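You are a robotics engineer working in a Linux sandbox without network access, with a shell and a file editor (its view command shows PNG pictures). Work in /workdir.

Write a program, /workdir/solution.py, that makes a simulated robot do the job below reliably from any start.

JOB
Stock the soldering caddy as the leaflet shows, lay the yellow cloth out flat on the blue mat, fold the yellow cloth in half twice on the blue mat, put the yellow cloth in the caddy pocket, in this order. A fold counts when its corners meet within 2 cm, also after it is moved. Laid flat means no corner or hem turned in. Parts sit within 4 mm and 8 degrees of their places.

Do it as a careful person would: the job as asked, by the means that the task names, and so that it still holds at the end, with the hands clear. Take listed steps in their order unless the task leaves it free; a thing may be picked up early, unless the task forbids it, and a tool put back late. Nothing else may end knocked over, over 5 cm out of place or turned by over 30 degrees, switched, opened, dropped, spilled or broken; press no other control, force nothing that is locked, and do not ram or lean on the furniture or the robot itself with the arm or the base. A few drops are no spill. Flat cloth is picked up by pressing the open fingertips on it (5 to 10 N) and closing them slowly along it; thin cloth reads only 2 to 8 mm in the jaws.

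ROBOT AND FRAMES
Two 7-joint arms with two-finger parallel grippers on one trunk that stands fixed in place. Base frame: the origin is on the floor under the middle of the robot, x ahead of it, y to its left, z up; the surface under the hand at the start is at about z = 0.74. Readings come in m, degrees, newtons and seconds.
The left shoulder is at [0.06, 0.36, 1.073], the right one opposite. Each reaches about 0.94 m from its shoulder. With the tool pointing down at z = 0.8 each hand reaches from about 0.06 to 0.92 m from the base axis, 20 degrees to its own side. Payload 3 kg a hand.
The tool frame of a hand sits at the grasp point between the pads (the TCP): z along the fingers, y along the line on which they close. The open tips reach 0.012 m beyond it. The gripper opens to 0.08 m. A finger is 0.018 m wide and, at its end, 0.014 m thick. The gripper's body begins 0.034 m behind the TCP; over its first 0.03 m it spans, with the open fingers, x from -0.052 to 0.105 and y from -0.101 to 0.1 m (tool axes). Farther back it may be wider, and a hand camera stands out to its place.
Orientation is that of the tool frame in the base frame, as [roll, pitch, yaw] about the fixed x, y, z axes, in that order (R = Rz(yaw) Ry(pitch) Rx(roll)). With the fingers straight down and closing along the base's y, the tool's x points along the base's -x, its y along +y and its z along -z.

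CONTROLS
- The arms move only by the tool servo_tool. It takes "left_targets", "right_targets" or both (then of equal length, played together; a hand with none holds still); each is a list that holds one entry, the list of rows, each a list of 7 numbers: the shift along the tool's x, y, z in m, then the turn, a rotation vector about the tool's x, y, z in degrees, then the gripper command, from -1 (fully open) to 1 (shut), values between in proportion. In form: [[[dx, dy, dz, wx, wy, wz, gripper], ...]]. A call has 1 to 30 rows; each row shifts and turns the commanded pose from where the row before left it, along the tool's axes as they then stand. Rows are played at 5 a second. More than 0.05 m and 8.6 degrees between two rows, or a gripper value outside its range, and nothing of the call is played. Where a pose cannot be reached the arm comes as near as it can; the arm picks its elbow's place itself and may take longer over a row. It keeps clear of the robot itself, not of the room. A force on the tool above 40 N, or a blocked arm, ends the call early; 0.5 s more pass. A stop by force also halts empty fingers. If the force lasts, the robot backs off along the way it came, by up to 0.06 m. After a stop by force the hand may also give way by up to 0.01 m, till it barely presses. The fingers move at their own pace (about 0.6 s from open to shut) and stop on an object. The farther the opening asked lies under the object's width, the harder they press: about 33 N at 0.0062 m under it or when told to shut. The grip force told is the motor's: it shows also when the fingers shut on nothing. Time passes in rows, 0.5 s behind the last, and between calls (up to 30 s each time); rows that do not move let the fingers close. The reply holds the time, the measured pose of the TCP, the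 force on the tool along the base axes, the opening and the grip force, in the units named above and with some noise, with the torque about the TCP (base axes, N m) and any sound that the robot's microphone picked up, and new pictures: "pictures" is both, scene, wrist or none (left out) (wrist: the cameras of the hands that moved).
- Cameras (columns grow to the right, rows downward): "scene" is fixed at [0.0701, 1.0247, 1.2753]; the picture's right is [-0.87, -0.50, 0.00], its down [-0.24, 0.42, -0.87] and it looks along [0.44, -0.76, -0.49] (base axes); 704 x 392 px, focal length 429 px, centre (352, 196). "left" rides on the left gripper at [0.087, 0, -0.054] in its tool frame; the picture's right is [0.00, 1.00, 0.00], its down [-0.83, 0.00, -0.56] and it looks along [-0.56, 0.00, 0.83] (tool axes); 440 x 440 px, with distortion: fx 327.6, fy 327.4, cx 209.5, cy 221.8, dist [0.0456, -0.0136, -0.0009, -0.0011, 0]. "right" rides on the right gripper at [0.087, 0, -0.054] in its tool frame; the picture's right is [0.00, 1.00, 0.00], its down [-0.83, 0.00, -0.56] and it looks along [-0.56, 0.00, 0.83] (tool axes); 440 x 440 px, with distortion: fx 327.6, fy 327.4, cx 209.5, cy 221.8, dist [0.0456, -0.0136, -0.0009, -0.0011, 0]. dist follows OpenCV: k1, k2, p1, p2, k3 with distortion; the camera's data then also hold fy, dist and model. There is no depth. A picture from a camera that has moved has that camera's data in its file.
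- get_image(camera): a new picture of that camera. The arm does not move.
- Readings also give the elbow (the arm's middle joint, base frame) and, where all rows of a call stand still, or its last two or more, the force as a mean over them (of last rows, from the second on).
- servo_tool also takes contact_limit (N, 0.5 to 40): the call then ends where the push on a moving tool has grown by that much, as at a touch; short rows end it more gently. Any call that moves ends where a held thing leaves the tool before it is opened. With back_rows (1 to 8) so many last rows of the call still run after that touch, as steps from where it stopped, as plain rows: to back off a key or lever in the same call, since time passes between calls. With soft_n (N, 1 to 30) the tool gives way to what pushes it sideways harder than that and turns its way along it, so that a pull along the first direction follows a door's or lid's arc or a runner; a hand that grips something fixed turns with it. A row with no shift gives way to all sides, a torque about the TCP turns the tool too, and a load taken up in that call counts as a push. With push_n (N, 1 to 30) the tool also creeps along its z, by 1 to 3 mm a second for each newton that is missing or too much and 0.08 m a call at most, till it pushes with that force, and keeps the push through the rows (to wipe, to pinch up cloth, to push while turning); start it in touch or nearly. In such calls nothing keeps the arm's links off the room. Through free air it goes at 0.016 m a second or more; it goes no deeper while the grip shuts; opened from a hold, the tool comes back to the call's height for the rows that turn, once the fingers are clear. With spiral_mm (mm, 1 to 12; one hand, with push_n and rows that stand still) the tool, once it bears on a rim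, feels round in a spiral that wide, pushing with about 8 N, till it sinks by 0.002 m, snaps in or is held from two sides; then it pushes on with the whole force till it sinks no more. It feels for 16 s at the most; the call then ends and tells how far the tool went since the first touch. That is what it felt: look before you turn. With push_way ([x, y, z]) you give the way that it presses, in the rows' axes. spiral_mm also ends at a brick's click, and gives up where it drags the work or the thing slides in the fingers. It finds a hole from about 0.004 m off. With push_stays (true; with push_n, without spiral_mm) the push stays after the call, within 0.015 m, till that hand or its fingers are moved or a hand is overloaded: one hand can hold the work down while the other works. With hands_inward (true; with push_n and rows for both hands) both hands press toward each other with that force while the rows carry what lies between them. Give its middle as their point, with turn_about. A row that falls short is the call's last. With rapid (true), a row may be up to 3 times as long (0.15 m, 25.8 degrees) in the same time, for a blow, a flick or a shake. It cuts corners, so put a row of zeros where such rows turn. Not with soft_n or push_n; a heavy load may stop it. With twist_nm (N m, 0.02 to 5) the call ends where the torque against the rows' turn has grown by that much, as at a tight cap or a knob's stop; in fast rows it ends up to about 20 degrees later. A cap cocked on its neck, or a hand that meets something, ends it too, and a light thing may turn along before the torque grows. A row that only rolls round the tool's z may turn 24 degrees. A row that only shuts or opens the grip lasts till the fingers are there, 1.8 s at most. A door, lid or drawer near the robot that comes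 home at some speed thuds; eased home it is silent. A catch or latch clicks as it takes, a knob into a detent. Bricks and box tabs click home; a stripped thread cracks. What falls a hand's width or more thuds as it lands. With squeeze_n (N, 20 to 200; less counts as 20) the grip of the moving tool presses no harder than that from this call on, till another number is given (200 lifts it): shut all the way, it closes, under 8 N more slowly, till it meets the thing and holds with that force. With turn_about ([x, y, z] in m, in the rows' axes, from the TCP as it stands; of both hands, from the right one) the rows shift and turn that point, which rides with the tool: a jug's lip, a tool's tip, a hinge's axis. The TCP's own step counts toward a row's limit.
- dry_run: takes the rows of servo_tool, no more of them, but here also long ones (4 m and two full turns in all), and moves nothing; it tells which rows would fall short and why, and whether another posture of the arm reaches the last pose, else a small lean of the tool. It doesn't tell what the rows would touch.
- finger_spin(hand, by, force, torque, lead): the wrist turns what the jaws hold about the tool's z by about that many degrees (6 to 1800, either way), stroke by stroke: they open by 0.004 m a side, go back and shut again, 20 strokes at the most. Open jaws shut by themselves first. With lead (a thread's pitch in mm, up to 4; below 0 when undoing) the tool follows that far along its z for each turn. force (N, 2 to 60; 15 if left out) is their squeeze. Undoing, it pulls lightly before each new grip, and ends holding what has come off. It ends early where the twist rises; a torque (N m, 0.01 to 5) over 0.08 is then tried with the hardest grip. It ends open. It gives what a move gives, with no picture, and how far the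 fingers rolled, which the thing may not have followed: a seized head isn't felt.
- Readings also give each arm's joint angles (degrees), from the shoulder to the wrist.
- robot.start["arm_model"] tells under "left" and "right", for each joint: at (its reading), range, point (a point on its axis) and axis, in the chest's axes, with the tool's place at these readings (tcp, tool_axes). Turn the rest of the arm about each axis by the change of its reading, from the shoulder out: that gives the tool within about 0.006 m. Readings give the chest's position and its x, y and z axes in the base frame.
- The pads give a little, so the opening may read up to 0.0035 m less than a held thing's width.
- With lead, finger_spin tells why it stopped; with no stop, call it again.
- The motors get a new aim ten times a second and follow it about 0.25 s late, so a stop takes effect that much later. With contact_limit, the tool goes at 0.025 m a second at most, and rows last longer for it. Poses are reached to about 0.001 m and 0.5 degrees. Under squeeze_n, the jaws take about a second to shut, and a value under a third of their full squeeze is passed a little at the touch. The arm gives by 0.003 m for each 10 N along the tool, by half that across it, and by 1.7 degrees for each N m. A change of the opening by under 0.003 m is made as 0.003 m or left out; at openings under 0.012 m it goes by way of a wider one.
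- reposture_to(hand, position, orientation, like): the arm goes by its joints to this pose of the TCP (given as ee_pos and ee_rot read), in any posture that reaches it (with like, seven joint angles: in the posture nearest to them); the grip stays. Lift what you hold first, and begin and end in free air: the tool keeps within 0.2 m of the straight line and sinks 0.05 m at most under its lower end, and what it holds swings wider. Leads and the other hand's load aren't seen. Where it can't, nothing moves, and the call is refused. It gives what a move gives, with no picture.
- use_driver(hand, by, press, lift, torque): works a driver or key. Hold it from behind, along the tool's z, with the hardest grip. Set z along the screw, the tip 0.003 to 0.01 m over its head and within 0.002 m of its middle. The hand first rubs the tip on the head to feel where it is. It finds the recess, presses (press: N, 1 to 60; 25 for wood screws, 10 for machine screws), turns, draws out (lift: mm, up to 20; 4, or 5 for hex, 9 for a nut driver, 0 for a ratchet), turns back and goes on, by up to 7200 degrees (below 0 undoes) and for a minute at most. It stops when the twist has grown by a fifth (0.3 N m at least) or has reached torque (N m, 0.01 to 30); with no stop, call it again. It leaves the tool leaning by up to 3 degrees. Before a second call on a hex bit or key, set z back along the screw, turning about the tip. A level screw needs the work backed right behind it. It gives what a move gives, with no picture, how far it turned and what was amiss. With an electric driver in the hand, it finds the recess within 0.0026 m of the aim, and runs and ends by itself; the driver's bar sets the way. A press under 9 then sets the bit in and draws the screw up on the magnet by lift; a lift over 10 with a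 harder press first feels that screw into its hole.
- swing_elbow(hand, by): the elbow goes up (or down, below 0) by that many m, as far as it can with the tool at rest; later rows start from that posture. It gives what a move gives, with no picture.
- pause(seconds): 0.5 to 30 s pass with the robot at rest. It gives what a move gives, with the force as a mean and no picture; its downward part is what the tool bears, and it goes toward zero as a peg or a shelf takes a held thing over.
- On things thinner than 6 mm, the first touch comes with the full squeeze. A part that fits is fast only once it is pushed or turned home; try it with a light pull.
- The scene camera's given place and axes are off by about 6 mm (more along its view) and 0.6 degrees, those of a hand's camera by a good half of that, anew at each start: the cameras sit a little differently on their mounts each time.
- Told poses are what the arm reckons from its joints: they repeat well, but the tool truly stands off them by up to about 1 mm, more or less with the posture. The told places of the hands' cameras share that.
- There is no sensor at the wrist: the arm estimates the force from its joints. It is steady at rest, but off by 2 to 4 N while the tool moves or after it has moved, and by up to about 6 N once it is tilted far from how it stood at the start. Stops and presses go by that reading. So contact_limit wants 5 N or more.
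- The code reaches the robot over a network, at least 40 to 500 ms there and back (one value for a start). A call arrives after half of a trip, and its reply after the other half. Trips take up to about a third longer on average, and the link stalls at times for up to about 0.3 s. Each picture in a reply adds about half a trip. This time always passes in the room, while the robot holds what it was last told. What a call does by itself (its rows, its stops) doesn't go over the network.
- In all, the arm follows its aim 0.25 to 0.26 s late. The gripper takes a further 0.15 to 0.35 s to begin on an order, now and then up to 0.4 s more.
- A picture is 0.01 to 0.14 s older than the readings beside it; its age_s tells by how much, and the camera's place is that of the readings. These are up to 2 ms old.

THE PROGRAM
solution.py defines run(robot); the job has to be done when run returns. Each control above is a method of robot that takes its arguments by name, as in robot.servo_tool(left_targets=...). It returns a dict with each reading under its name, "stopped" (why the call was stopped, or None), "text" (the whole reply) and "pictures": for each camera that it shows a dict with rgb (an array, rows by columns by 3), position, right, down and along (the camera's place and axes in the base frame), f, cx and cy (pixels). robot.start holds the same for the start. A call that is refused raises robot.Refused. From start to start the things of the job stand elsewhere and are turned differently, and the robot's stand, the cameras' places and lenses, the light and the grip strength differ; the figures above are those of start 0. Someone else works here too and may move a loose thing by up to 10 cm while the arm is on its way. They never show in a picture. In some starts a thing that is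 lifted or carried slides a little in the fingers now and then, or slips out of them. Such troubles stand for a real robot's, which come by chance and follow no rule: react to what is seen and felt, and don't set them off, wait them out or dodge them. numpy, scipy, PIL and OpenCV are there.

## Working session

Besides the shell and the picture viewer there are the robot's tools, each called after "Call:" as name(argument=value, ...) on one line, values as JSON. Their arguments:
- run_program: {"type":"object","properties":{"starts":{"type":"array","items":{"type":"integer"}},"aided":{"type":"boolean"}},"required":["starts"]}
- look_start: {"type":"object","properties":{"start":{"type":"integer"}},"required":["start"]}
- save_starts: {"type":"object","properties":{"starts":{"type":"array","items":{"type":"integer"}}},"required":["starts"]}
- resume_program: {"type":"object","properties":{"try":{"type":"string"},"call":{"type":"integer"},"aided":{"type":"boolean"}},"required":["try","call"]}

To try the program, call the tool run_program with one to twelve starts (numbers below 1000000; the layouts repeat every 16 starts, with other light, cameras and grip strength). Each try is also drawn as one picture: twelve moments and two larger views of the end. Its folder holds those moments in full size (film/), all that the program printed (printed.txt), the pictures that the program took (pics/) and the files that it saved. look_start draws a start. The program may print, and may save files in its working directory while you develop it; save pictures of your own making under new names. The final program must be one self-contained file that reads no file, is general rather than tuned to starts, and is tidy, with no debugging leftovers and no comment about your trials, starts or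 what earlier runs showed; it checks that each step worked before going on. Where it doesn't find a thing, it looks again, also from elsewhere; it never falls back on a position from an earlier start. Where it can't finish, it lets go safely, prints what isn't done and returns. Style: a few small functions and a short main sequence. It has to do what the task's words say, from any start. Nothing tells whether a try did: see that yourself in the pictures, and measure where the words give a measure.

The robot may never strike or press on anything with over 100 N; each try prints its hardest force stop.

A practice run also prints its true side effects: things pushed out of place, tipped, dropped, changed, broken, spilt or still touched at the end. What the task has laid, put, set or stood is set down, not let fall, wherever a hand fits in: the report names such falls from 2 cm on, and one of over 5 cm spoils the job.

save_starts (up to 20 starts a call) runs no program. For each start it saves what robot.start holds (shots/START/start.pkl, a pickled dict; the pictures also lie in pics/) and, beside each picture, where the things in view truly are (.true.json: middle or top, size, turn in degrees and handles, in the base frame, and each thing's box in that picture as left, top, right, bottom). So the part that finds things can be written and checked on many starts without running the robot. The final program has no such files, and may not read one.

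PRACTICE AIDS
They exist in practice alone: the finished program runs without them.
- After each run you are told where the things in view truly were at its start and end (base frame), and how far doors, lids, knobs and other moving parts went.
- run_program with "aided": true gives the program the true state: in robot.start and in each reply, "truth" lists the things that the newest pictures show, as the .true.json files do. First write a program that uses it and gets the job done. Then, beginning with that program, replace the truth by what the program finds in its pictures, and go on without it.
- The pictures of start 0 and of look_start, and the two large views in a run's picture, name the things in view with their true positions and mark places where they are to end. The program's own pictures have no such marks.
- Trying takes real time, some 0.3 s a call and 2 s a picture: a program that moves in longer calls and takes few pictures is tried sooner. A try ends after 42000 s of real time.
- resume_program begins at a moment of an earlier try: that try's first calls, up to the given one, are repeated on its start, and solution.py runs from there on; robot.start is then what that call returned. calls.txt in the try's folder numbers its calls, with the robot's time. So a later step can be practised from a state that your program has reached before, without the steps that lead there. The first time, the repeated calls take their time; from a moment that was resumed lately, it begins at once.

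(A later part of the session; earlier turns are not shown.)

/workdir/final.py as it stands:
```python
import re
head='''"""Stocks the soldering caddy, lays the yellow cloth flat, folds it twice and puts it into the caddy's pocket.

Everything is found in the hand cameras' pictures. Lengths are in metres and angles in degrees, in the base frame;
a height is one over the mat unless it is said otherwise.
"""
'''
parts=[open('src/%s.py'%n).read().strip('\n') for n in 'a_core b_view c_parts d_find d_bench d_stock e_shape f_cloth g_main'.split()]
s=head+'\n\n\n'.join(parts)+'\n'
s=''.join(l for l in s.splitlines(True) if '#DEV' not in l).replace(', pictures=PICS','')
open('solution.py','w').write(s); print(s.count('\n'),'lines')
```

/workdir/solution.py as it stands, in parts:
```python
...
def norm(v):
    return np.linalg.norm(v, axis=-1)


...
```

Call:
run_program(starts=[912,913,914,915,916,917,918,919,920,921,922,923])

```text
start 912: the program ran to its end; ended at 1644 s after 620 calls; force stops 1, the hardest at 50 N; side effects: none; picture: runs/061_start912/film.png
truly, at the start (base frame, m): cleaner bottle middle [0.698, 0.386, 0.796], turned -94.0 degrees; flux bottle middle [0.765, 0.28, 0.78], turned 42.0 degrees; solder paste jar middle [0.619, 0.386, 0.772], turned -90.0 degrees; solder tube middle [0.535, 0.329, 0.789], turned -87.0 degrees; tip tinner pot middle [0.555, 0.386, 0.767], turned -90.0 degrees; solder mask bottle middle [0.407, 0.283, 0.752], turned 90.0 degrees; swab box middle [0.486, 0.417, 0.788], turned 84.0 degrees; braid box middle [0.491, 0.32, 0.776], turned -90.0 degrees; yellow cloth middle [0.544, -0.3, 0.756], its own corners [[0.636, -0.247, 0.742], [0.602, -0.327, 0.741], [0.504, -0.332, 0.741], [0.467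, -0.223, 0.741]], 32% lying open; blue mat top [0.795, 0.095, 0.74], turned 90.0 degrees; caddy pocket top [0.585, 0.041, 0.754], turned -90.0 degrees; soldering caddy middle [0.585, 0.104, 0.761], turned -90.0 degrees; caddy board middle [0.585, 0.17, 0.75], turned -90.0 degrees; caddy leaflet middle [0.909, -0.014, 0.873], turned -92.0 degrees
truly, at the end (base frame, m): cleaner bottle middle [0.663, 0.236, 0.8], turned -94.0 degrees; flux bottle middle [0.609, 0.174, 0.794], turned 35.0 degrees; solder paste jar middle [0.511, 0.173, 0.776], turned -60.0 degrees; solder tube middle [0.61, 0.237, 0.793], turned -87.0 degrees; tip tinner pot middle [0.51, 0.235, 0.771], turned -90.0 degrees; solder mask bottle middle [0.563, 0.237, 0.79], turned 72.0 degrees; swab box middle [0.662, 0.174, 0.792], turned 90.0 degrees; braid box middle [0.562, 0.174, 0.78], turned -90.0 degrees; yellow cloth middle [0.585, 0.031, 0.758], its own corners [[0.658, 0.093, 0.755], [0.663, 0.091, 0.755], [0.665, 0.091, 0.762], [0.665, 0.087, 0.764]], 26% lying open; blue mat top [0.795, 0.095, 0.74], turned 90.0 degrees; caddy pocket top [0.585, 0.041, 0.754], turned -90.0 degrees; soldering caddy middle [0.585, 0.104, 0.761], turned -90.0 degrees; caddy board middle [0.585, 0.17, 0.75], turned -90.0 degrees; logger box middle [0.525, -0.61, 0.76], turned -87.0 degrees; brown carton left bottom flap middle [0.485, -0.77, 0.748], turned to 0.0 degrees (shut 90.0, open 0.0); brown carton front bottom flap middle [0.481, -0.805, 0.742], turned to 0.0 degrees (shut 90.0, open 0.0)
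truly, parts that move: brown carton left bottom flap turns from 90 (shut) to 0 (open) degrees: 0 at the start, 0 to 0 on the way, 0 at the end; brown carton front bottom flap turns from 90 (shut) to 0 (open) degrees: 0 at the start, 0 to 0 on the way, 0 at the end; brown carton left wall turns from 90 (shut) to 0 (open) degrees: 2 at the start, 2 to 2 on the way, 2 at the end; brown carton left top flap turns from 90 (shut) to 0 (open) degrees: 0 at the start, 0 to 0 on the way, 0 at the end

start 913: the program ran to its end; ended at 2528 s after 1126 calls; force stops 0; side effects: none; picture: runs/061_start913/film.png
truly, at the start (base frame, m): cleaner bottle middle [0.62, 0.485, 0.796], turned 93.0 degrees; flux bottle middle [0.615, 0.404, 0.79], turned -68.0 degrees; solder paste jar middle [0.519, 0.408, 0.772], turned -146.0 degrees; solder tube middle [0.556, 0.461, 0.789], turned -54.0 degrees; tip tinner pot middle [0.533, 0.529, 0.765], turned -121.0 degrees; solder mask bottle middle [0.408, 0.534, 0.776], turned 127.0 degrees; swab box middle [0.638, 0.538, 0.778], turned 165.0 degrees; braid box middle [0.36, 0.431, 0.749], turned -52.0 degrees; yellow cloth middle [0.592, -0.141, 0.757], its own corners [[0.702, -0.122, 0.744], [0.647, -0.193, 0.741], [0.547, -0.156, 0.741], [0.551, -0.037, 0.741]], 28% lying open; blue mat top [0.745, 0.195, 0.74], turned 90.0 degrees; caddy pocket top [0.535, 0.141, 0.754], turned -90.0 degrees; soldering caddy middle [0.535, 0.204, 0.761], turned -90.0 degrees; caddy board middle [0.535, 0.27, 0.75], turned -90.0 degrees; caddy leaflet middle [0.872, 0.161, 0.873], turned -104.0 degrees
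truly, at the end (base frame, m): cleaner bottle middle [0.612, 0.337, 0.8], turned 124.0 degrees; flux bottle middle [0.561, 0.276, 0.794], turned -95.0 degrees; solder paste jar middle [0.519, 0.408, 0.772], turned -146.0 degrees; solder tube middle [0.561, 0.337, 0.793], turned -55.0 degrees; tip tinner pot middle [0.533, 0.529, 0.765], turned -121.0 degrees; solder mask bottle middle [0.408, 0.534, 0.776], turned 127.0 degrees; swab box middle [0.613, 0.274, 0.792], turned 90.0 degrees; braid box middle [0.476, 0.72, 0.749], turned -51.0 degrees; blue mat top [0.745, 0.195, 0.74], turned 90.0 degrees; caddy pocket top [0.535, 0.142, 0.754], turned -90.0 degrees; soldering caddy middle [0.535, 0.205, 0.761], turned -90.0 degrees; caddy board middle [0.535, 0.27, 0.75], turned -90.0 degrees; brown carton left bottom flap middle [0.435, -0.67, 0.748], turned to 0.0 degrees (shut 90.0, open 0.0); brown carton front bottom flap middle [0.431, -0.705, 0.742], turned to 0.0 degrees (shut 90.0, open 0.0); brown carton left wall middle [0.515, -0.67, 0.748], turned to 2.0 degrees (shut 90.0, open 0.0); logger box middle [0.475, -0.51, 0.76], turned -87.0 degrees
truly, parts that move: brown carton left bottom flap turns from 90 (shut) to 0 (open) degrees: 0 at the start, 0 to 0 on the way, 0 at the end; brown carton left wall turns from 90 (shut) to 0 (open) degrees: 2 at the start, 2 to 2 on the way, 2 at the end; brown carton left top flap turns from 90 (shut) to 0 (open) degrees: 0 at the start, 0 to 0 on the way, 0 at the end; brown carton back bottom flap turns from 90 (shut) to 0 (open) degrees: 0 at the start, 0 to 0 on the way, 0 at the end; brown carton front bottom flap turns from 90 (shut) to 0 (open) degrees: 0 at the start, 0 to 0 on the way, 0 at the end
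Not done: stocking the caddy; laying out, folding and stowing the cloth (not in the caddy: braid box, mask bottle, tinner pot, paste jar).

start 914: the program crashed; ended at 2358 s after 1027 calls; force stops 0; side effects: none; picture: runs/061_start914/film.png
truly, at the start (base frame, m): cleaner bottle middle [0.662, 0.561, 0.796], turned 57.0 degrees; flux bottle middle [0.697, 0.436, 0.78], turned -139.0 degrees; solder paste jar middle [0.571, 0.524, 0.772], turned -102.0 degrees; solder tube middle [0.462, 0.589, 0.779], turned 14.0 degrees; tip tinner pot middle [0.505, 0.536, 0.767], turned -90.0 degrees; solder mask bottle middle [0.591, 0.586, 0.776], turned 178.0 degrees; swab box middle [0.417, 0.637, 0.752], turned 169.0 degrees; braid box middle [0.359, 0.456, 0.749], turned 122.0 degrees; yellow cloth middle [0.565, -0.079, 0.758], its own corners [[0.669, -0.064, 0.745], [0.614, -0.122, 0.741], [0.529, -0.101, 0.741], [0.509, 0.001, 0.741]], 29% lying open; blue mat top [0.745, 0.245, 0.74], turned 90.0 degrees; caddy pocket top [0.535, 0.191, 0.754], turned -90.0 degrees; soldering caddy middle [0.535, 0.254, 0.761], turned -90.0 degrees; caddy board middle [0.535, 0.32, 0.75], turned -90.0 degrees
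truly, at the end (base frame, m): cleaner bottle middle [0.612, 0.385, 0.8], turned 57.0 degrees; flux bottle middle [0.56, 0.323, 0.794], turned -139.0 degrees; solder paste jar middle [0.461, 0.324, 0.776], turned -72.0 degrees; solder tube middle [0.56, 0.385, 0.793], turned 28.0 degrees; tip tinner pot middle [0.461, 0.386, 0.771], turned -90.0 degrees; solder mask bottle middle [0.512, 0.386, 0.79], turned -108.0 degrees; swab box middle [0.612, 0.324, 0.792], turned 90.0 degrees; braid box middle [0.512, 0.324, 0.78], turned -90.0 degrees; yellow cloth middle [0.598, -0.147, 0.743], its own corners [[0.753, -0.008, 0.746], [0.722, -0.292, 0.741], [0.454, -0.283, 0.744], [0.465, 0.006, 0.747]], 96% lying open; blue mat top [0.745, 0.245, 0.74], turned 90.0 degrees; caddy pocket top [0.535, 0.191, 0.754], turned -90.0 degrees; soldering caddy middle [0.535, 0.254, 0.761], turned -90.0 degrees; caddy board middle [0.535, 0.32, 0.75], turned -90.0 degrees; caddy leaflet middle [0.862, 0.331, 0.873], turned -91.0 degrees
truly, parts that move: brown carton left bottom flap turns from 90 (shut) to 0 (open) degrees: 0 at the start, 0 to 0 on the way, 0 at the end; brown carton back bottom flap turns from 90 (shut) to 0 (open) degrees: 0 at the start, 0 to 0 on the way, 0 at the end; brown carton left wall turns from 90 (shut) to 0 (open) degrees: 2 at the start, 2 to 2 on the way, 2 at the end; brown carton left top flap turns from 90 (shut) to 0 (open) degrees: 0 at the start, 0 to 0 on the way, 0 at the end; brown carton back wall turns from 90 (shut) to 0 (open) degrees: 178 at the start, 178 to 178 on the way, 178 at the end
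Traceback (most recent call last):
  File "solution.py", line 2093, in run
    stow_cloth(rig, bench)
    ~~~~~~~~~~^^^^^^^^^^^^
  File "solution.py", line 2108, in stow_cloth
    say(rig,'STOCKED',[]); _stow(rig,bench); say(rig,'DONE',[])
                           ~~~~~^^^^^^^^^^^
  File "solution.py", line 2065, in stow_cloth
    corners = lay_flat(rig, terrain, (flat, aslant))
  File "solution.py", line 1942, in lay_flat
    shape, flat = flatten_corners(rig, terrain, shape, u)
                  ~~~~~~~~~~~~~~~^^^^^^^^^^^^^^^^^^^^^^^^
  File "solution.py", line 1929, in flatten_corners
    shape = look_at_cloth(rig, terrain.bench, shape.middle)
  File "solution.py", line 1338, in look_at_cloth
    view = bench.note(rig.view("right"))
                      ~~~~~~~~^^^^^^^^^
  File "solution.py", line 2102, in g
    if CUT+late<_time.time()<CUT+3600: log('CUT',a[0].now['t']); raise RuntimeError('cut off by my own practice timer')
                                                                 ^^^^^^^^^^^^^^^^^^^^^^^^^^^^^^^^^^^^^^^^^^^^^^^^^^^^^^
RuntimeError: cut off by my own practice timer

start 915: the program ran to its end; ended at 862 s after 404 calls; force stops 0; side effects: none; picture: runs/061_start915/film.png
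truly, at the start (base frame, m): cleaner bottle middle [0.581, 0.386, 0.796], turned -90.0 degrees; flux bottle middle [0.676, 0.287, 0.754], turned 89.0 degrees; solder paste jar middle [0.514, 0.46, 0.757], turned 4.0 degrees; solder tube middle [0.579, 0.439, 0.779], turned 136.0 degrees; tip tinner pot middle [0.454, 0.431, 0.764], turned -66.0 degrees; solder mask bottle middle [0.436, 0.347, 0.786], turned -58.0 degrees; swab box middle [0.502, 0.327, 0.788], turned 70.0 degrees; braid box middle [0.372, 0.38, 0.776], turned -116.0 degrees; yellow cloth middle [0.447, -0.254, 0.762], its own corners [[0.544, -0.235, 0.741], [0.485, -0.3, 0.741], [0.408, -0.291, 0.741], [0.458, -0.149, 0.76]], 22% lying open; blue mat top [0.695, 0.095, 0.74], turned 90.0 degrees; caddy pocket top [0.485, 0.041, 0.754], turned -90.0 degrees; caddy leaflet middle [0.793, -0.002, 0.873], turned -83.0 degrees; soldering caddy middle [0.485, 0.104, 0.761], turned -90.0 degrees; caddy board middle [0.485, 0.17, 0.75], turned -90.0 degrees
truly, at the end (base frame, m): cleaner bottle middle [0.562, 0.236, 0.8], turned -90.0 degrees; flux bottle middle [0.51, 0.173, 0.794], turned 63.0 degrees; solder paste jar middle [0.411, 0.174, 0.776], turned 146.0 degrees; solder tube middle [0.51, 0.236, 0.793], turned 136.0 degrees; tip tinner pot middle [0.41, 0.237, 0.771], turned -41.0 degrees; solder mask bottle middle [0.463, 0.235, 0.79], turned -58.0 degrees; swab box middle [0.562, 0.174, 0.792], turned 90.0 degrees; braid box middle [0.462, 0.173, 0.78], turned -90.0 degrees; yellow cloth middle [0.491, 0.033, 0.759], its own corners [[0.563, 0.102, 0.76], [0.559, 0.095, 0.755], [0.564, 0.097, 0.764], [0.565, 0.099, 0.763]], 26% lying open; blue mat top [0.695, 0.095, 0.74], turned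 90.0 degrees; caddy pocket top [0.485, 0.041, 0.754], turned -90.0 degrees; soldering caddy middle [0.485, 0.104, 0.761], turned -90.0 degrees; caddy board middle [0.485, 0.17, 0.75], turned -90.0 degrees; logger box middle [0.425, -0.61, 0.76], turned -87.0 degrees; brown carton left bottom flap middle [0.385, -0.77, 0.748], turned to 0.0 degrees (shut 90.0, open 0.0); brown carton left wall middle [0.465, -0.77, 0.748], turned to 2.0 degrees (shut 90.0, open 0.0)
truly, parts that move: brown carton left wall turns from 90 (shut) to 0 (open) degrees: 2 at the start, 2 to 2 on the way, 2 at the end; brown carton left top flap turns from 90 (shut) to 0 (open) degrees: 0 at the start, 0 to 0 on the way, 0 at the end; brown carton left bottom flap turns from 90 (shut) to 0 (open) degrees: 0 at the start, 0 to 0 on the way, 0 at the end

start 916: the program crashed; ended at 2396 s after 826 calls; force stops 2, the hardest at 59 N; side effects: none; picture: runs/061_start916/film.png
truly, at the start (base frame, m): cleaner bottle middle [0.535, 0.547, 0.76], turned -11.0 degrees; flux bottle middle [0.585, 0.339, 0.78], turned -31.0 degrees; solder paste jar middle [0.469, 0.436, 0.772], turned -90.0 degrees; solder tube middle [0.492, 0.521, 0.75], turned 180.0 degrees; tip tinner pot middle [0.376, 0.491, 0.762], turned 155.0 degrees; solder mask bottle middle [0.308, 0.431, 0.786], turned -23.0 degrees; swab box middle [0.26, 0.533, 0.761], turned -48.0 degrees; braid box middle [0.28, 0.377, 0.772], turned 175.0 degrees; yellow cloth middle [0.441, -0.191, 0.756], its own corners [[0.527, -0.11, 0.743], [0.511, -0.207, 0.741], [0.411, -0.235, 0.741], [0.356, -0.118, 0.751]], 32% lying open; blue mat top [0.645, 0.145, 0.74], turned 90.0 degrees; caddy pocket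 top [0.435, 0.091, 0.754], turned -90.0 degrees; soldering caddy middle [0.435, 0.154, 0.761], turned -90.0 degrees; caddy board middle [0.435, 0.22, 0.75], turned -90.0 degrees; caddy leaflet middle [0.772, 0.101, 0.873], turned -106.0 degrees
truly, at the end (base frame, m): cleaner bottle middle [0.513, 0.287, 0.8], turned -38.0 degrees; flux bottle middle [0.461, 0.224, 0.794], turned -31.0 degrees; solder paste jar middle [0.361, 0.224, 0.776], turned -60.0 degrees; solder tube middle [0.46, 0.286, 0.793], turned -2.0 degrees; tip tinner pot middle [0.359, 0.286, 0.771], turned 153.0 degrees; solder mask bottle middle [0.412, 0.286, 0.79], turned -54.0 degrees; braid box middle [0.412, 0.224, 0.78], turned 90.0 degrees; yellow cloth middle [0.447, -0.241, 0.747], its own corners [[0.638, -0.277, 0.752], [0.509, -0.203, 0.741], [0.253, -0.199, 0.761], [0.385, -0.395, 0.754]], 63% lying open; blue mat top [0.645, 0.145, 0.74], turned 90.0 degrees; soldering caddy middle [0.434, 0.154, 0.761], turned -90.0 degrees; caddy board middle [0.435, 0.22, 0.75], turned -90.0 degrees; caddy leaflet middle [0.772, 0.101, 0.873], turned -106.0 degrees
truly, parts that move: brown carton back wall turns from 90 (shut) to 0 (open) degrees: 178 at the start, 178 to 178 on the way, 178 at the end; brown carton back top flap turns from 90 (shut) to 0 (open) degrees: 0 at the start, 0 to 0 on the way, 0 at the end; brown carton back bottom flap turns from 90 (shut) to 0 (open) degrees: 0 at the start, 0 to 0 on the way, 0 at the end; brown carton left wall turns from 90 (shut) to 0 (open) degrees: 2 at the start, 2 to 2 on the way, 2 at the end; brown carton left top flap turns from 90 (shut) to 0 (open) degrees: 0 at the start, 0 to 0 on the way, 0 at the end; brown carton left bottom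 flap turns from 90 (shut) to 0 (open) degrees: 0 at the start, 0 to 0 on the way, 0 at the end; brown carton front top flap turns from 90 (shut) to 0 (open) degrees: 0 at the start, 0 to 0 on the way, 0 at the end
Traceback (most recent call last):
  File "solution.py", line 2093, in run
    stow_cloth(rig, bench)
    ~~~~~~~~~~^^^^^^^^^^^^
  File "solution.py", line 2108, in stow_cloth
    say(rig,'STOCKED',[]); _stow(rig,bench); say(rig,'DONE',[])
                           ~~~~~^^^^^^^^^^^
  File "solution.py", line 2065, in stow_cloth
    corners = lay_flat(rig, terrain, (flat, aslant))
  File "solution.py", line 1940, in lay_flat
    shape = look_at_cloth(rig, terrain.bench)
  File "solution.py", line 1338, in look_at_cloth
    view = bench.note(rig.view("right"))
                      ~~~~~~~~^^^^^^^^^
  File "solution.py", line 2102, in g
    if CUT+late<_time.time()<CUT+3600: log('CUT',a[0].now['t']); raise RuntimeError('cut off by my own practice timer')
                                                                 ^^^^^^^^^^^^^^^^^^^^^^^^^^^^^^^^^^^^^^^^^^^^^^^^^^^^^^
RuntimeError: cut off by my own practice timer

start 917: the program ran to its end; ended at 2521 s after 1169 calls; force stops 0; side effects: caddy braid on the floor; picture: runs/061_start917/film.png
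truly, at the start (base frame, m): cleaner bottle middle [0.585, 0.415, 0.796], turned -73.0 degrees; flux bottle middle [0.634, 0.287, 0.78], turned 59.0 degrees; solder paste jar middle [0.483, 0.384, 0.772], turned -107.0 degrees; solder tube middle [0.386, 0.319, 0.789], turned -96.0 degrees; tip tinner pot middle [0.334, 0.278, 0.763], turned -179.0 degrees; solder mask bottle middle [0.54, 0.324, 0.786], turned -116.0 degrees; swab box middle [0.38, 0.496, 0.761], turned 19.0 degrees; braid box middle [0.356, 0.384, 0.776], turned -178.0 degrees; yellow cloth middle [0.423, -0.243, 0.759], its own corners [[0.526, -0.217, 0.741], [0.47, -0.289, 0.741], [0.378, -0.267, 0.741], [0.434, -0.158, 0.785]], 27% lying open; blue mat top [0.695, 0.095, 0.74], turned 90.0 degrees; caddy pocket top [0.485, 0.041, 0.754], turned -90.0 degrees; soldering caddy middle [0.485, 0.104, 0.761], turned -90.0 degrees; caddy board middle [0.485, 0.17, 0.75], turned -90.0 degrees; caddy leaflet middle [0.821, 0.151, 0.873], turned -99.0 degrees
truly, at the end (base frame, m): solder paste jar middle [0.483, 0.384, 0.772], turned -107.0 degrees; tip tinner pot middle [0.334, 0.278, 0.763], turned -179.0 degrees; solder mask bottle middle [0.54, 0.324, 0.786], turned -116.0 degrees; braid box middle [0.014, 0.351, 0.009], turned 9.0 degrees; yellow cloth middle [0.423, -0.243, 0.759], its own corners [[0.526, -0.217, 0.741], [0.47, -0.289, 0.741], [0.378, -0.267, 0.741], [0.434, -0.158, 0.785]], 27% lying open; blue mat top [0.695, 0.095, 0.74], turned 90.0 degrees; logger box middle [0.425, -0.61, 0.76], turned -87.0 degrees; brown carton left bottom flap middle [0.385, -0.77, 0.748], turned to 0.0 degrees (shut 90.0, open 0.0); brown carton left wall middle [0.465, -0.77, 0.748], turned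 to 2.0 degrees (shut 90.0, open 0.0); servo box middle [0.585, -0.61, 0.757], turned -87.0 degrees; brown carton front bottom flap middle [0.381, -0.805, 0.742], turned to 0.0 degrees (shut 90.0, open 0.0); brown carton middle [0.465, -0.805, 0.742], turned -90.0 degrees; brown carton left top flap middle [0.545, -0.77, 0.748], turned to 0.0 degrees (shut 90.0, open 0.0); brown carton front top flap middle [0.549, -0.805, 0.742], turned to 0.0 degrees (shut 90.0, open 0.0); screen box middle [0.645, -0.78, 0.755], turned -87.0 degrees
truly, parts that move: brown carton left bottom flap turns from 90 (shut) to 0 (open) degrees: 0 at the start, 0 to 0 on the way, 0 at the end; brown carton left wall turns from 90 (shut) to 0 (open) degrees: 2 at the start, 2 to 2 on the way, 2 at the end; brown carton front bottom flap turns from 90 (shut) to 0 (open) degrees: 0 at the start, 0 to 0 on the way, 0 at the end; brown carton left top flap turns from 90 (shut) to 0 (open) degrees: 0 at the start, 0 to 0 on the way, 0 at the end; brown carton front top flap turns from 90 (shut) to 0 (open) degrees: 0 at the start, 0 to 0 on the way, 0 at the end
Not done: stocking the caddy; laying out, folding and stowing the cloth (not in the caddy: braid box, mask bottle, tinner pot, paste jar).

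start 918: the program crashed; ended at 2374 s after 914 calls; force stops 3, the hardest at 50 N; side effects: none; picture: runs/061_start918/film.png
truly, at the start (base frame, m): cleaner bottle middle [0.717, 0.423, 0.76], turned -42.0 degrees; flux bottle middle [0.688, 0.24, 0.78], turned 131.0 degrees; solder paste jar middle [0.372, 0.405, 0.757], turned -141.0 degrees; solder tube middle [0.61, 0.346, 0.789], turned 146.0 degrees; tip tinner pot middle [0.572, 0.274, 0.767], turned 154.0 degrees; solder mask bottle middle [0.484, 0.261, 0.786], turned -13.0 degrees; swab box middle [0.529, 0.35, 0.788], turned -70.0 degrees; braid box middle [0.476, 0.35, 0.776], turned -70.0 degrees; yellow cloth middle [0.498, -0.24, 0.76], its own corners [[0.6, -0.232, 0.742], [0.534, -0.287, 0.741], [0.444, -0.23, 0.741], [0.542, -0.165, 0.749]], 24% lying open; blue mat top [0.745, 0.045, 0.74], turned 90.0 degrees; caddy pocket top [0.535, -0.009, 0.754], turned -90.0 degrees; soldering caddy middle [0.535, 0.054, 0.761], turned -90.0 degrees; caddy board middle [0.535, 0.12, 0.75], turned -90.0 degrees; caddy leaflet middle [0.87, 0.01, 0.873], turned -92.0 degrees
truly, at the end (base frame, m): cleaner bottle middle [0.613, 0.186, 0.8], turned -131.0 degrees; flux bottle middle [0.562, 0.124, 0.794], turned 116.0 degrees; solder paste jar middle [0.46, 0.123, 0.776], turned -69.0 degrees; solder tube middle [0.561, 0.185, 0.793], turned 147.0 degrees; tip tinner pot middle [0.462, 0.186, 0.771], turned -162.0 degrees; solder mask bottle middle [0.512, 0.186, 0.79], turned -13.0 degrees; swab box middle [0.613, 0.124, 0.792], turned -90.0 degrees; braid box middle [0.512, 0.124, 0.78], turned -90.0 degrees; yellow cloth middle [0.54, -0.33, 0.743], its own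 corners [[0.707, -0.441, 0.755], [0.635, -0.187, 0.741], [0.389, -0.216, 0.753], [0.427, -0.499, 0.743]], 94% lying open; blue mat top [0.745, 0.045, 0.74], turned 90.0 degrees; caddy pocket top [0.535, -0.009, 0.754], turned -90.0 degrees; soldering caddy middle [0.535, 0.054, 0.761], turned -90.0 degrees; caddy board middle [0.535, 0.12, 0.75], turned -90.0 degrees
truly, parts that move: brown carton left bottom flap turns from 90 (shut) to 0 (open) degrees: 0 at the start, 0 to 0 on the way, 0 at the end; brown carton left wall turns from 90 (shut) to 0 (open) degrees: 2 at the start, 2 to 2 on the way, 2 at the end; brown carton left top flap turns from 90 (shut) to 0 (open) degrees: 0 at the start, 0 to 0 on the way, 0 at the end
Traceback (most recent call last):
  File "solution.py", line 2093, in run
    stow_cloth(rig, bench)
    ~~~~~~~~~~^^^^^^^^^^^^
  File "solution.py", line 2108, in stow_cloth
    say(rig,'STOCKED',[]); _stow(rig,bench); say(rig,'DONE',[])
                           ~~~~~^^^^^^^^^^^
  File "solution.py", line 2065, in stow_cloth
    corners = lay_flat(rig, terrain, (flat, aslant))
  File "solution.py", line 1942, in lay_flat
    shape, flat = flatten_corners(rig, terrain, shape, u)
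                  ~~~~~~~~~~~~~~~^^^^^^^^^^^^^^^^^^^^^^^^
  File "solution.py", line 1929, in flatten_corners
    shape = look_at_cloth(rig, terrain.bench, shape.middle)
  File "solution.py", line 1338, in look_at_cloth
    view = bench.note(rig.view("right"))
                      ~~~~~~~~^^^^^^^^^
  File "solution.py", line 2102, in g
    if CUT+late<_time.time()<CUT+3600: log('CUT',a[0].now['t']); raise RuntimeError('cut off by my own practice timer')
                                                                 ^^^^^^^^^^^^^^^^^^^^^^^^^^^^^^^^^^^^^^^^^^^^^^^^^^^^^^
RuntimeError: cut off by my own practice timer

start 919: the program ran to its end; ended at 990 s after 421 calls; force stops 0; side effects: none; picture: runs/061_start919/film.png
truly, at the start (base frame, m): cleaner bottle middle [0.609, 0.383, 0.796], turned 0.0 degrees; flux bottle middle [0.635, 0.264, 0.78], turned -74.0 degrees; solder paste jar middle [0.462, 0.419, 0.772], turned -36.0 degrees; solder tube middle [0.504, 0.303, 0.789], turned 1.0 degrees; tip tinner pot middle [0.452, 0.328, 0.767], turned -155.0 degrees; solder mask bottle middle [0.296, 0.262, 0.752], turned 92.0 degrees; swab box middle [0.401, 0.405, 0.788], turned 99.0 degrees; braid box middle [0.37, 0.355, 0.776], turned -12.0 degrees; yellow cloth middle [0.539, -0.231, 0.759], its own corners [[0.642, -0.227, 0.755], [0.581, -0.289, 0.741], [0.487, -0.235, 0.741], [0.551, -0.141, 0.741]], 25% lying open; blue mat top [0.695, 0.095, 0.74], turned 90.0 degrees; caddy pocket top [0.485, 0.041, 0.754], turned -90.0 degrees; soldering caddy middle [0.485, 0.104, 0.761], turned -90.0 degrees; caddy board middle [0.485, 0.17, 0.75], turned -90.0 degrees; caddy leaflet middle [0.812, 0.01, 0.873], turned -83.0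 degrees
truly, at the end (base frame, m): cleaner bottle middle [0.562, 0.236, 0.8], turned 0.0 degrees; flux bottle middle [0.511, 0.175, 0.794], turned -74.0 degrees; solder paste jar middle [0.41, 0.174, 0.776], turned -6.0 degrees; solder tube middle [0.509, 0.236, 0.793], turned 1.0 degrees; tip tinner pot middle [0.41, 0.235, 0.771], turned -125.0 degrees; solder mask bottle middle [0.461, 0.236, 0.79], turned 87.0 degrees; swab box middle [0.562, 0.175, 0.792], turned 91.0 degrees; braid box middle [0.463, 0.174, 0.78], turned 90.0 degrees; yellow cloth middle [0.489, 0.036, 0.758], its own corners [[0.557, 0.104, 0.755], [0.546, 0.091, 0.773], [0.563, 0.106, 0.761], [0.561, 0.105, 0.758]], 25% lying open; blue mat top [0.695, 0.095, 0.74], turned 90.0 degrees; caddy pocket top [0.485, 0.041, 0.754], turned -90.0 degrees; soldering caddy middle [0.485, 0.104, 0.761], turned -90.0 degrees; caddy board middle [0.485, 0.17, 0.75], turned -90.0 degrees; logger box middle [0.425, -0.61, 0.76], turned -87.0 degrees; brown carton left bottom flap middle [0.385, -0.77, 0.748], turned to 0.0 degrees (shut 90.0, open 0.0); brown carton left wall middle [0.465, -0.77, 0.748], turned to 2.0 degrees (shut 90.0, open 0.0)
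truly, parts that move: brown carton left wall turns from 90 (shut) to 0 (open) degrees: 2 at the start, 2 to 2 on the way, 2 at the end; brown carton left top flap turns from 90 (shut) to 0 (open) degrees: 0 at the start, 0 to 0 on the way, 0 at the end; brown carton left bottom flap turns from 90 (shut) to 0 (open) degrees: 0 at the start, 0 to 0 on the way, 0 at the end

start 920: the program ran to its end; ended at 2034 s after 886 calls; force stops 2, the hardest at 50 N; side effects: none; picture: runs/061_start920/film.png
truly, at the start (base frame, m): cleaner bottle middle [0.539, 0.45, 0.796], turned 8.0 degrees; flux bottle middle [0.589, 0.323, 0.78], turned 11.0 degrees; solder paste jar middle [0.375, 0.45, 0.772], turned 70.0 degrees; solder tube middle [0.449, 0.485, 0.779], turned -25.0 degrees; tip tinner pot middle [0.49, 0.373, 0.767], turned -20.0 degrees; solder mask bottle middle [0.256, 0.371, 0.752], turned -89.0 degrees; swab box middle [0.391, 0.367, 0.788], turned 5.0 degrees; braid box middle [0.262, 0.426, 0.749], turned 95.0 degrees; yellow cloth middle [0.496, -0.202, 0.757], its own corners [[0.587, -0.156, 0.749], [0.549, -0.227, 0.741], [0.441, -0.249, 0.741], [0.394, -0.144, 0.741]], 25% lying open; blue mat top [0.645, 0.145, 0.74], turned 90.0 degrees; caddy pocket top [0.435, 0.091, 0.754], turned -90.0 degrees; soldering caddy middle [0.435, 0.154, 0.761], turned -90.0 degrees; caddy board middle [0.435, 0.22, 0.75], turned -90.0 degrees; caddy leaflet middle [0.751, 0.06, 0.873], turned -98.0 degrees
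truly, at the end (base frame, m): cleaner bottle middle [0.513, 0.285, 0.8], turned 9.0 degrees; flux bottle middle [0.46, 0.224, 0.794], turned 26.0 degrees; solder paste jar middle [0.362, 0.224, 0.776], turned 56.0 degrees; solder tube middle [0.46, 0.287, 0.793], turned 20.0 degrees; tip tinner pot middle [0.36, 0.286, 0.771], turned 10.0 degrees; solder mask bottle middle [0.412, 0.285, 0.79], turned 41.0 degrees; swab box middle [0.512, 0.224, 0.792], turned 91.0 degrees; braid box middle [0.413, 0.223, 0.78], turned 91.0 degrees; yellow cloth middle [0.438, 0.089, 0.759], its own corners [[0.501, 0.159, 0.755], [0.506, 0.15, 0.767], [0.512, 0.161, 0.761], [0.51, 0.153, 0.755]], 26% lying open; blue mat top [0.645, 0.145, 0.74], turned 90.0 degrees; caddy pocket top [0.436, 0.091, 0.754], turned -90.0 degrees; soldering caddy middle [0.435, 0.154, 0.761], turned -90.0 degrees; caddy board middle [0.435, 0.22, 0.75], turned -90.0 degrees; logger box middle [0.375, -0.56, 0.76], turned -87.0 degrees; brown carton left wall middle [0.415, -0.72, 0.748], turned to 2.0 degrees (shut 90.0, open 0.0); brown carton left top flap middle [0.495, -0.72, 0.748], turned to 0.0 degrees (shut 90.0, open 0.0)
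truly, parts that move: brown carton left top flap turns from 90 (shut) to 0 (open) degrees: 0 at the start, 0 to 0 on the way, 0 at the end; brown carton left wall turns from 90 (shut) to 0 (open) degrees: 2 at the start, 2 to 2 on the way, 2 at the end; brown carton left bottom flap turns from 90 (shut) to 0 (open) degrees: 0 at the start, 0 to 0 on the way, 0 at the end

start 921: the program crashed; ended at 2367 s after 1028 calls; force stops 1, the hardest at 55 N; side effects: none; picture: runs/061_start921/film.png
truly, at the start (base frame, m): cleaner bottle middle [0.607, 0.485, 0.76], turned -1.0 degrees; flux bottle middle [0.635, 0.283, 0.78], turned -162.0 degrees; solder paste jar middle [0.546, 0.367, 0.772], turned -179.0 degrees; solder tube middle [0.528, 0.412, 0.789], turned -63.0 degrees; tip tinner pot middle [0.453, 0.418, 0.767], turned 157.0 degrees; solder mask bottle middle [0.315, 0.461, 0.752], turned -105.0 degrees; swab box middle [0.391, 0.386, 0.788], turned -90.0 degrees; braid box middle [0.311, 0.389, 0.749], turned 65.0 degrees; yellow cloth middle [0.54, -0.257, 0.757], its own corners [[0.653, -0.233, 0.741], [0.584, -0.3, 0.741], [0.447, -0.271, 0.744], [0.565, -0.203, 0.764]], 26% lying open; blue mat top [0.695, 0.095, 0.74], turned 90.0 degrees; caddy pocket top [0.485, 0.041, 0.754], turned -90.0 degrees; caddy leaflet middle [0.805, 0.22, 0.873], turned -83.0 degrees; soldering caddy middle [0.485, 0.104, 0.761], turned -90.0 degrees; caddy board middle [0.485, 0.17, 0.75], turned -90.0 degrees
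truly, at the end (base frame, m): cleaner bottle middle [0.562, 0.237, 0.8], turned -56.0 degrees; flux bottle middle [0.51, 0.174, 0.794], turned -163.0 degrees; solder paste jar middle [0.411, 0.173, 0.776], turned 121.0 degrees; solder tube middle [0.51, 0.235, 0.793], turned -66.0 degrees; tip tinner pot middle [0.41, 0.235, 0.771], turned 158.0 degrees; solder mask bottle middle [0.463, 0.236, 0.79], turned 68.0 degrees; swab box middle [0.562, 0.174, 0.792], turned -90.0 degrees; braid box middle [0.463, 0.173, 0.78], turned -90.0 degrees; yellow cloth middle [0.572, -0.294, 0.742], its own corners [[0.729, -0.429, 0.751], [0.702, -0.146, 0.744], [0.412, -0.16, 0.743], [0.438, -0.451, 0.75]], 99% lying open; caddy pocket top [0.485, 0.041, 0.754], turned -90.0 degrees; soldering caddy middle [0.485, 0.104, 0.761], turned -90.0 degrees; caddy board middle [0.485, 0.17, 0.75], turned -90.0 degrees; caddy leaflet middle [0.805, 0.22, 0.873], turned -83.0 degrees
truly, parts that move: brown carton left bottom flap turns from 90 (shut) to 0 (open) degrees: 0 at the start, 0 to 0 on the way, 0 at the end; brown carton left wall turns from 90 (shut) to 0 (open) degrees: 2 at the start, 2 to 2 on the way, 2 at the end; brown carton left top flap turns from 90 (shut) to 0 (open) degrees: 0 at the start, 0 to 0 on the way, 0 at the end
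Traceback (most recent call last):
  File "solution.py", line 2093, in run
    stow_cloth(rig, bench)
    ~~~~~~~~~~^^^^^^^^^^^^
  File "solution.py", line 2108, in stow_cloth
    say(rig,'STOCKED',[]); _stow(rig,bench); say(rig,'DONE',[])
                           ~~~~~^^^^^^^^^^^
  File "solution.py", line 2065, in stow_cloth
    corners = lay_flat(rig, terrain, (flat, aslant))
  File "solution.py", line 1942, in lay_flat
    shape, flat = flatten_corners(rig, terrain, shape, u)
                  ~~~~~~~~~~~~~~~^^^^^^^^^^^^^^^^^^^^^^^^
  File "solution.py", line 1929, in flatten_corners
    shape = look_at_cloth(rig, terrain.bench, shape.middle)
  File "solution.py", line 1338, in look_at_cloth
    view = bench.note(rig.view("right"))
                      ~~~~~~~~^^^^^^^^^
  File "solution.py", line 2102, in g
    if CUT+late<_time.time()<CUT+3600: log('CUT',a[0].now['t']); raise RuntimeError('cut off by my own practice timer')
                                                                 ^^^^^^^^^^^^^^^^^^^^^^^^^^^^^^^^^^^^^^^^^^^^^^^^^^^^^^
RuntimeError: cut off by my own practice timer

start 922: the program ran to its end; ended at 1022 s after 476 calls; force stops 0; side effects: none; picture: runs/061_start922/film.png
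truly, at the start (base frame, m): cleaner bottle middle [0.579, 0.349, 0.796], turned -91.0 degrees; flux bottle middle [0.681, 0.302, 0.754], turned -89.0 degrees; solder paste jar middle [0.512, 0.286, 0.772], turned -163.0 degrees; solder tube middle [0.526, 0.421, 0.75], turned 0.0 degrees; tip tinner pot middle [0.332, 0.237, 0.763], turned 77.0 degrees; solder mask bottle middle [0.303, 0.314, 0.752], turned -90.0 degrees; swab box middle [0.42, 0.268, 0.788], turned -129.0 degrees; braid box middle [0.471, 0.389, 0.766], turned -160.0 degrees; yellow cloth middle [0.463, -0.244, 0.758], its own corners [[0.574, -0.269, 0.743], [0.504, -0.306, 0.741], [0.412, -0.228, 0.741], [0.5, -0.181, 0.761]], 28% lying open; blue mat top [0.695, 0.045, 0.74], turned 90.0 degrees; caddy pocket top [0.485, -0.009, 0.754], turned -90.0 degrees; caddy leaflet middle [0.807, 0.129, 0.873], turned -93.0 degrees; soldering caddy middle [0.485, 0.054, 0.761], turned -90.0 degrees; caddy board middle [0.485, 0.12, 0.75], turned -90.0 degrees
truly, at the end (base frame, m): cleaner bottle middle [0.564, 0.187, 0.8], turned -91.0 degrees; flux bottle middle [0.511, 0.126, 0.794], turned -169.0 degrees; solder paste jar middle [0.41, 0.125, 0.776], turned 131.0 degrees; solder tube middle [0.51, 0.187, 0.793], turned -76.0 degrees; tip tinner pot middle [0.411, 0.187, 0.771], turned -73.0 degrees; solder mask bottle middle [0.463, 0.187, 0.79], turned -115.0 degrees; swab box middle [0.564, 0.126, 0.792], turned -90.0 degrees; braid box middle [0.464, 0.126, 0.78], turned -90.0 degrees; yellow cloth middle [0.49, -0.009, 0.758], its own corners [[0.552, 0.06, 0.755], [0.556, 0.061, 0.762], [0.559, 0.062, 0.76], [0.56, 0.062, 0.758]], 27% lying open; blue mat top [0.695, 0.045, 0.74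], turned 90.0 degrees; caddy pocket top [0.485, -0.008, 0.754], turned -90.0 degrees; soldering caddy middle [0.485, 0.055, 0.761], turned -90.0 degrees; caddy board middle [0.485, 0.12, 0.75], turned -90.0 degrees; logger box middle [0.425, -0.66, 0.76], turned -87.0 degrees; servo box middle [0.585, -0.66, 0.757], turned -87.0 degrees; brown carton left bottom flap middle [0.385, -0.82, 0.748], turned to 0.0 degrees (shut 90.0, open 0.0)
truly, parts that move: brown carton left bottom flap turns from 90 (shut) to 0 (open) degrees: 0 at the start, 0 to 0 on the way, 0 at the end; brown carton left wall turns from 90 (shut) to 0 (open) degrees: 2 at the start, 2 to 2 on the way, 2 at the end; brown carton left top flap turns from 90 (shut) to 0 (open) degrees: 0 at the start, 0 to 0 on the way, 0 at the end

start 923: the program ran to its end; ended at 1158 s after 494 calls; force stops 1, the hardest at 44 N; side effects: none; picture: runs/061_start923/film.png
truly, at the start (base frame, m): cleaner bottle middle [0.631, 0.436, 0.796], turned -90.0 degrees; flux bottle middle [0.69, 0.359, 0.78], turned -88.0 degrees; solder paste jar middle [0.58, 0.371, 0.772], turned -48.0 degrees; solder tube middle [0.55, 0.483, 0.779], turned 134.0 degrees; tip tinner pot middle [0.501, 0.413, 0.767], turned -70.0 degrees; solder mask bottle middle [0.352, 0.442, 0.752], turned -89.0 degrees; swab box middle [0.447, 0.486, 0.778], turned -11.0 degrees; braid box middle [0.38, 0.337, 0.772], turned 28.0 degrees; yellow cloth middle [0.539, -0.233, 0.762], its own corners [[0.631, -0.21, 0.741], [0.572, -0.283, 0.741], [0.487, -0.229, 0.743], [0.583, -0.169, 0.744]], 20% lying open; blue mat top [0.745, 0.145, 0.74], turned 90.0 degrees; caddy pocket top [0.535, 0.091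, 0.754], turned -90.0 degrees; soldering caddy middle [0.535, 0.154, 0.761], turned -90.0 degrees; caddy board middle [0.535, 0.22, 0.75], turned -90.0 degrees; caddy leaflet middle [0.837, 0.224, 0.873], turned -91.0 degrees
truly, at the end (base frame, m): cleaner bottle middle [0.614, 0.286, 0.8], turned -89.0 degrees; flux bottle middle [0.56, 0.224, 0.794], turned -88.0 degrees; solder paste jar middle [0.462, 0.224, 0.776], turned -108.0 degrees; solder tube middle [0.561, 0.286, 0.793], turned 134.0 degrees; tip tinner pot middle [0.461, 0.286, 0.771], turned -70.0 degrees; solder mask bottle middle [0.513, 0.287, 0.79], turned -56.0 degrees; swab box middle [0.613, 0.224, 0.792], turned 90.0 degrees; braid box middle [0.513, 0.225, 0.78], turned 90.0 degrees; yellow cloth middle [0.534, 0.081, 0.758], its own corners [[0.611, 0.146, 0.762], [0.613, 0.144, 0.763], [0.607, 0.144, 0.764], [0.602, 0.147, 0.755]], 27% lying open; blue mat top [0.745, 0.145, 0.74], turned 90.0 degrees; caddy pocket top [0.535, 0.091, 0.754], turned -90.0 degrees; soldering caddy middle [0.535, 0.154, 0.761], turned -90.0 degrees; caddy board middle [0.535, 0.22, 0.75], turned -90.0 degrees; brown carton left bottom flap middle [0.435, -0.72, 0.748], turned to 0.0 degrees (shut 90.0, open 0.0); logger box middle [0.475, -0.56, 0.76], turned -87.0 degrees; brown carton left wall middle [0.515, -0.72, 0.748], turned to 2.0 degrees (shut 90.0, open 0.0)
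truly, parts that move: brown carton left bottom flap turns from 90 (shut) to 0 (open) degrees: 0 at the start, 0 to 0 on the way, 0 at the end; brown carton left wall turns from 90 (shut) to 0 (open) degrees: 2 at the start, 2 to 2 on the way, 2 at the end; brown carton left top flap turns from 90 (shut) to 0 (open) degrees: 0 at the start, 0 to 0 on the way, 0 at the end
```

```bash
cd /workdir && python3 final.py && cmp solution.py final_v3.py; python3 - <<'E'
import numpy as np
C={912:[[0.658,0.093,0.755],[0.663,0.091,0.755],[0.665,0.091,0.762],[0.665,0.087,0.764]],915:[[0.563,0.102,0.76],[0.559,0.095,0.755],[0.564,0.097,0.764],[0.565,0.099,0.763]],919:[[0.557,0.104,0.755],[0.546,0.091,0.773],[0.563,0.106,0.761],[0.561,0.105,0.758]],920:[[0.501,0.159,0.755],[0.506,0.15,0.767],[0.512,0.161,0.761],[0.51,0.153,0.755]],922:[[0.552,0.06,0.755],[0.556,0.061,0.762],[0.559,0.062,0.76],[0.56,0.062,0.758]],923:[[0.611,0.146,0.762],[0.613,0.144,0.763],[0.607,0.144,0.764],[0.602,0.147,0.755]]}
for s,c in C.items():
    c=np.array(c)*1000; d=c[:,None]-c; print(s,'3D %.1f xy %.1f'%(np.linalg.norm(d,axis=2).max(),np.linalg.norm(d[...,:2],axis=2).max()))
E
for s in 912 914 915 916 918 919 920 921 922 923; do echo "== $s"; grep -a "STOCKED\|OPEN CORNER\|folded?\|REGRIP\|PINCH FAILED" runs/061_start$s/log.txt | cut -c1-110; done
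```

```text
2003 lines
912 3D 12.9 xy 9.2
915 3D 10.8 xy 8.1
919 3D 25.7 xy 22.7
920 3D 15.8 xy 12.5
922 3D 8.8 xy 8.2
923 3D 13.9 xy 11.4
== 912
STOCKED t 353.8 real 395
  folded? [2.9, 0.6, 0.6, -0.4] missing [3.0, 1.0, 1.0, 1.0] 0.992
  folded? [3.1, 15.5, 6.0, 5.9] missing [3.0, 2.0, 16.0, 10.0] 1.064
  folded? [2.7, 1.4, 2.1, 1.2] missing [6.0, 2.0, 1.0, 1.0] 1.003
  folded? [6.0, 3.2, 5.4, -1.4] missing [5.0, 4.0, 5.0, 5.0] 1.028
  OPEN CORNER 0.0055 0.0 1594.0
  folded? [5.4, 3.2, 4.0, 2.2] missing [6.0, 4.0, 1.0, 3.0] 1.042
  OPEN CORNER 0.01 0.014 1637.9
== 914
STOCKED t 353.1 real 435
  folded? [6.6, 1.9, 3.1, 2.2] missing [3.0, 3.0, 1.0, 1.0] 1.022
  folded? [7.8, -0.3, 7.9, -0.1] missing [6.0, 3.0, 2.0, 10.0] 1.032
  folded? [3.1, 1.7, 5.1, -2.3] missing [3.0, 2.0, 2.0, 1.0] 1.012
  folded? [4.8, 7.8, 6.1, -0.7] missing [4.0, 4.0, 7.0, 5.0] 1.047
== 915
STOCKED t 366.9 real 454
  folded? [2.0, -0.2, -0.3, 1.9] missing [3.0, 3.0, 2.0, 1.0] 1.0
  folded? [4.6, 1.8, 5.2, 0.6] missing [4.0, 6.0, 1.0, 7.0] 1.026
  OPEN CORNER 0.0095 0.0 815.8
  folded? [6.3, 6.4, 8.3, 3.9] missing [5.0, 6.0, 2.0, 8.0] 1.069
  OPEN CORNER 0.0065 0.014 857.8
== 916
STOCKED t 631.5 real 757
  folded? [2.2, 3.9, -1.5, 3.0] missing [3.0, 4.0, 2.0, 1.0] 1.008
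  REGRIP left 0.9711 [-0.9, -1.4, 1.1]
  folded? [13.4, 8.5, 8.2, -0.1] missing [12.0, 8.0, 12.0, 9.0] 1.071
  REGRIP right 0.4 [1.2, 0.0, 0.4]
  folded? [6.2, 4.0, -0.5, 1.8] missing [3.0, 3.0, 3.0, 1.0] 1.009
  folded? [5.7, 1.4, 6.4, -1.0] missing [6.0, 4.0, 1.0, 6.0] 1.034
  OPEN CORNER 0.0085 0.0 2053.5
  folded? [8.3, 7.0, 7.5, 4.7] missing [5.0, 5.0, 1.0, 4.0] 1.086
  OPEN CORNER 0.02 0.014 2110.8
== 918
STOCKED t 449.7 real 533
== 919
STOCKED t 358.1 real 444
  folded? [3.4, 2.8, -0.5, 2.5] missing [4.0, 5.0, 1.0, 1.0] 1.007
  folded? [6.0, 1.8, 4.8, 0.5] missing [4.0, 3.0, 3.0, 5.0] 1.029
  OPEN CORNER 0.003 0.0 940.6
  folded? [9.0, 5.6, 9.1, 6.3] missing [6.0, 2.0, 2.0, 2.0] 1.098
  OPEN CORNER 0.007 0.014 984.2
== 920
STOCKED t 485.1 real 623
  folded? [-0.3, 0.8, -1.4, -0.2] missing [2.0, 4.0, 2.0, 2.0] 0.99
  folded? [6.0, 1.3, 4.9, 0.1] missing [5.0, 3.0, 4.0, 5.0] 1.026
  OPEN CORNER 0.006 0.0 1986.5
  folded? [6.8, 6.2, 6.4, 5.4] missing [6.0, 3.0, 4.0, 4.0] 1.072
  OPEN CORNER 0.0065 0.014 2029.0
== 921
STOCKED t 437.0 real 552
  folded? [3.4, 0.9, 5.3, 1.7] missing [6.0, 3.0, 2.0, 1.0] 1.014
  folded? [3.0, -1.6, 2.5, 0.8] missing [6.0, 5.0, 4.0, 8.0] 0.99
  OPEN CORNER 0.021 0.0 1093.6
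  REGRIP left 0.8715 [-0.7, -1.7, 0.9]
  PINCH FAILED
  REGRIP left 0.2467 [-0.7, -0.8, 0.3]
  PINCH FAILED
== 922
STOCKED t 489.9 real 617
  folded? [-0.2, 0.7, -2.2, -0.1] missing [4.0, 5.0, 1.0, 1.0] 0.988
  folded? [2.6, 3.0, 3.4, -1.3] missing [3.0, 4.0, 4.0, 3.0] 1.012
  OPEN CORNER 0.003 0.0 978.0
  folded? [5.7, 3.9, 7.0, 2.9] missing [5.0, 5.0, 2.0, 4.0] 1.058
  OPEN CORNER 0.007 0.014 1017.0
== 923
STOCKED t 357.8 real 419
  folded? [2.9, 2.6, 0.7, 1.3] missing [2.0, 5.0, 1.0, 0.0] 1.009
  folded? [5.2, 2.0, 3.0, -1.9] missing [6.0, 2.0, 5.0, 8.0] 1.01
  OPEN CORNER 0.005 0.0 1113.5
  folded? [7.6, 3.4, 4.6, 2.6] missing [6.0, 2.0, 3.0, 5.0] 1.05
  OPEN CORNER 0.0085 0.014 1152.2
```

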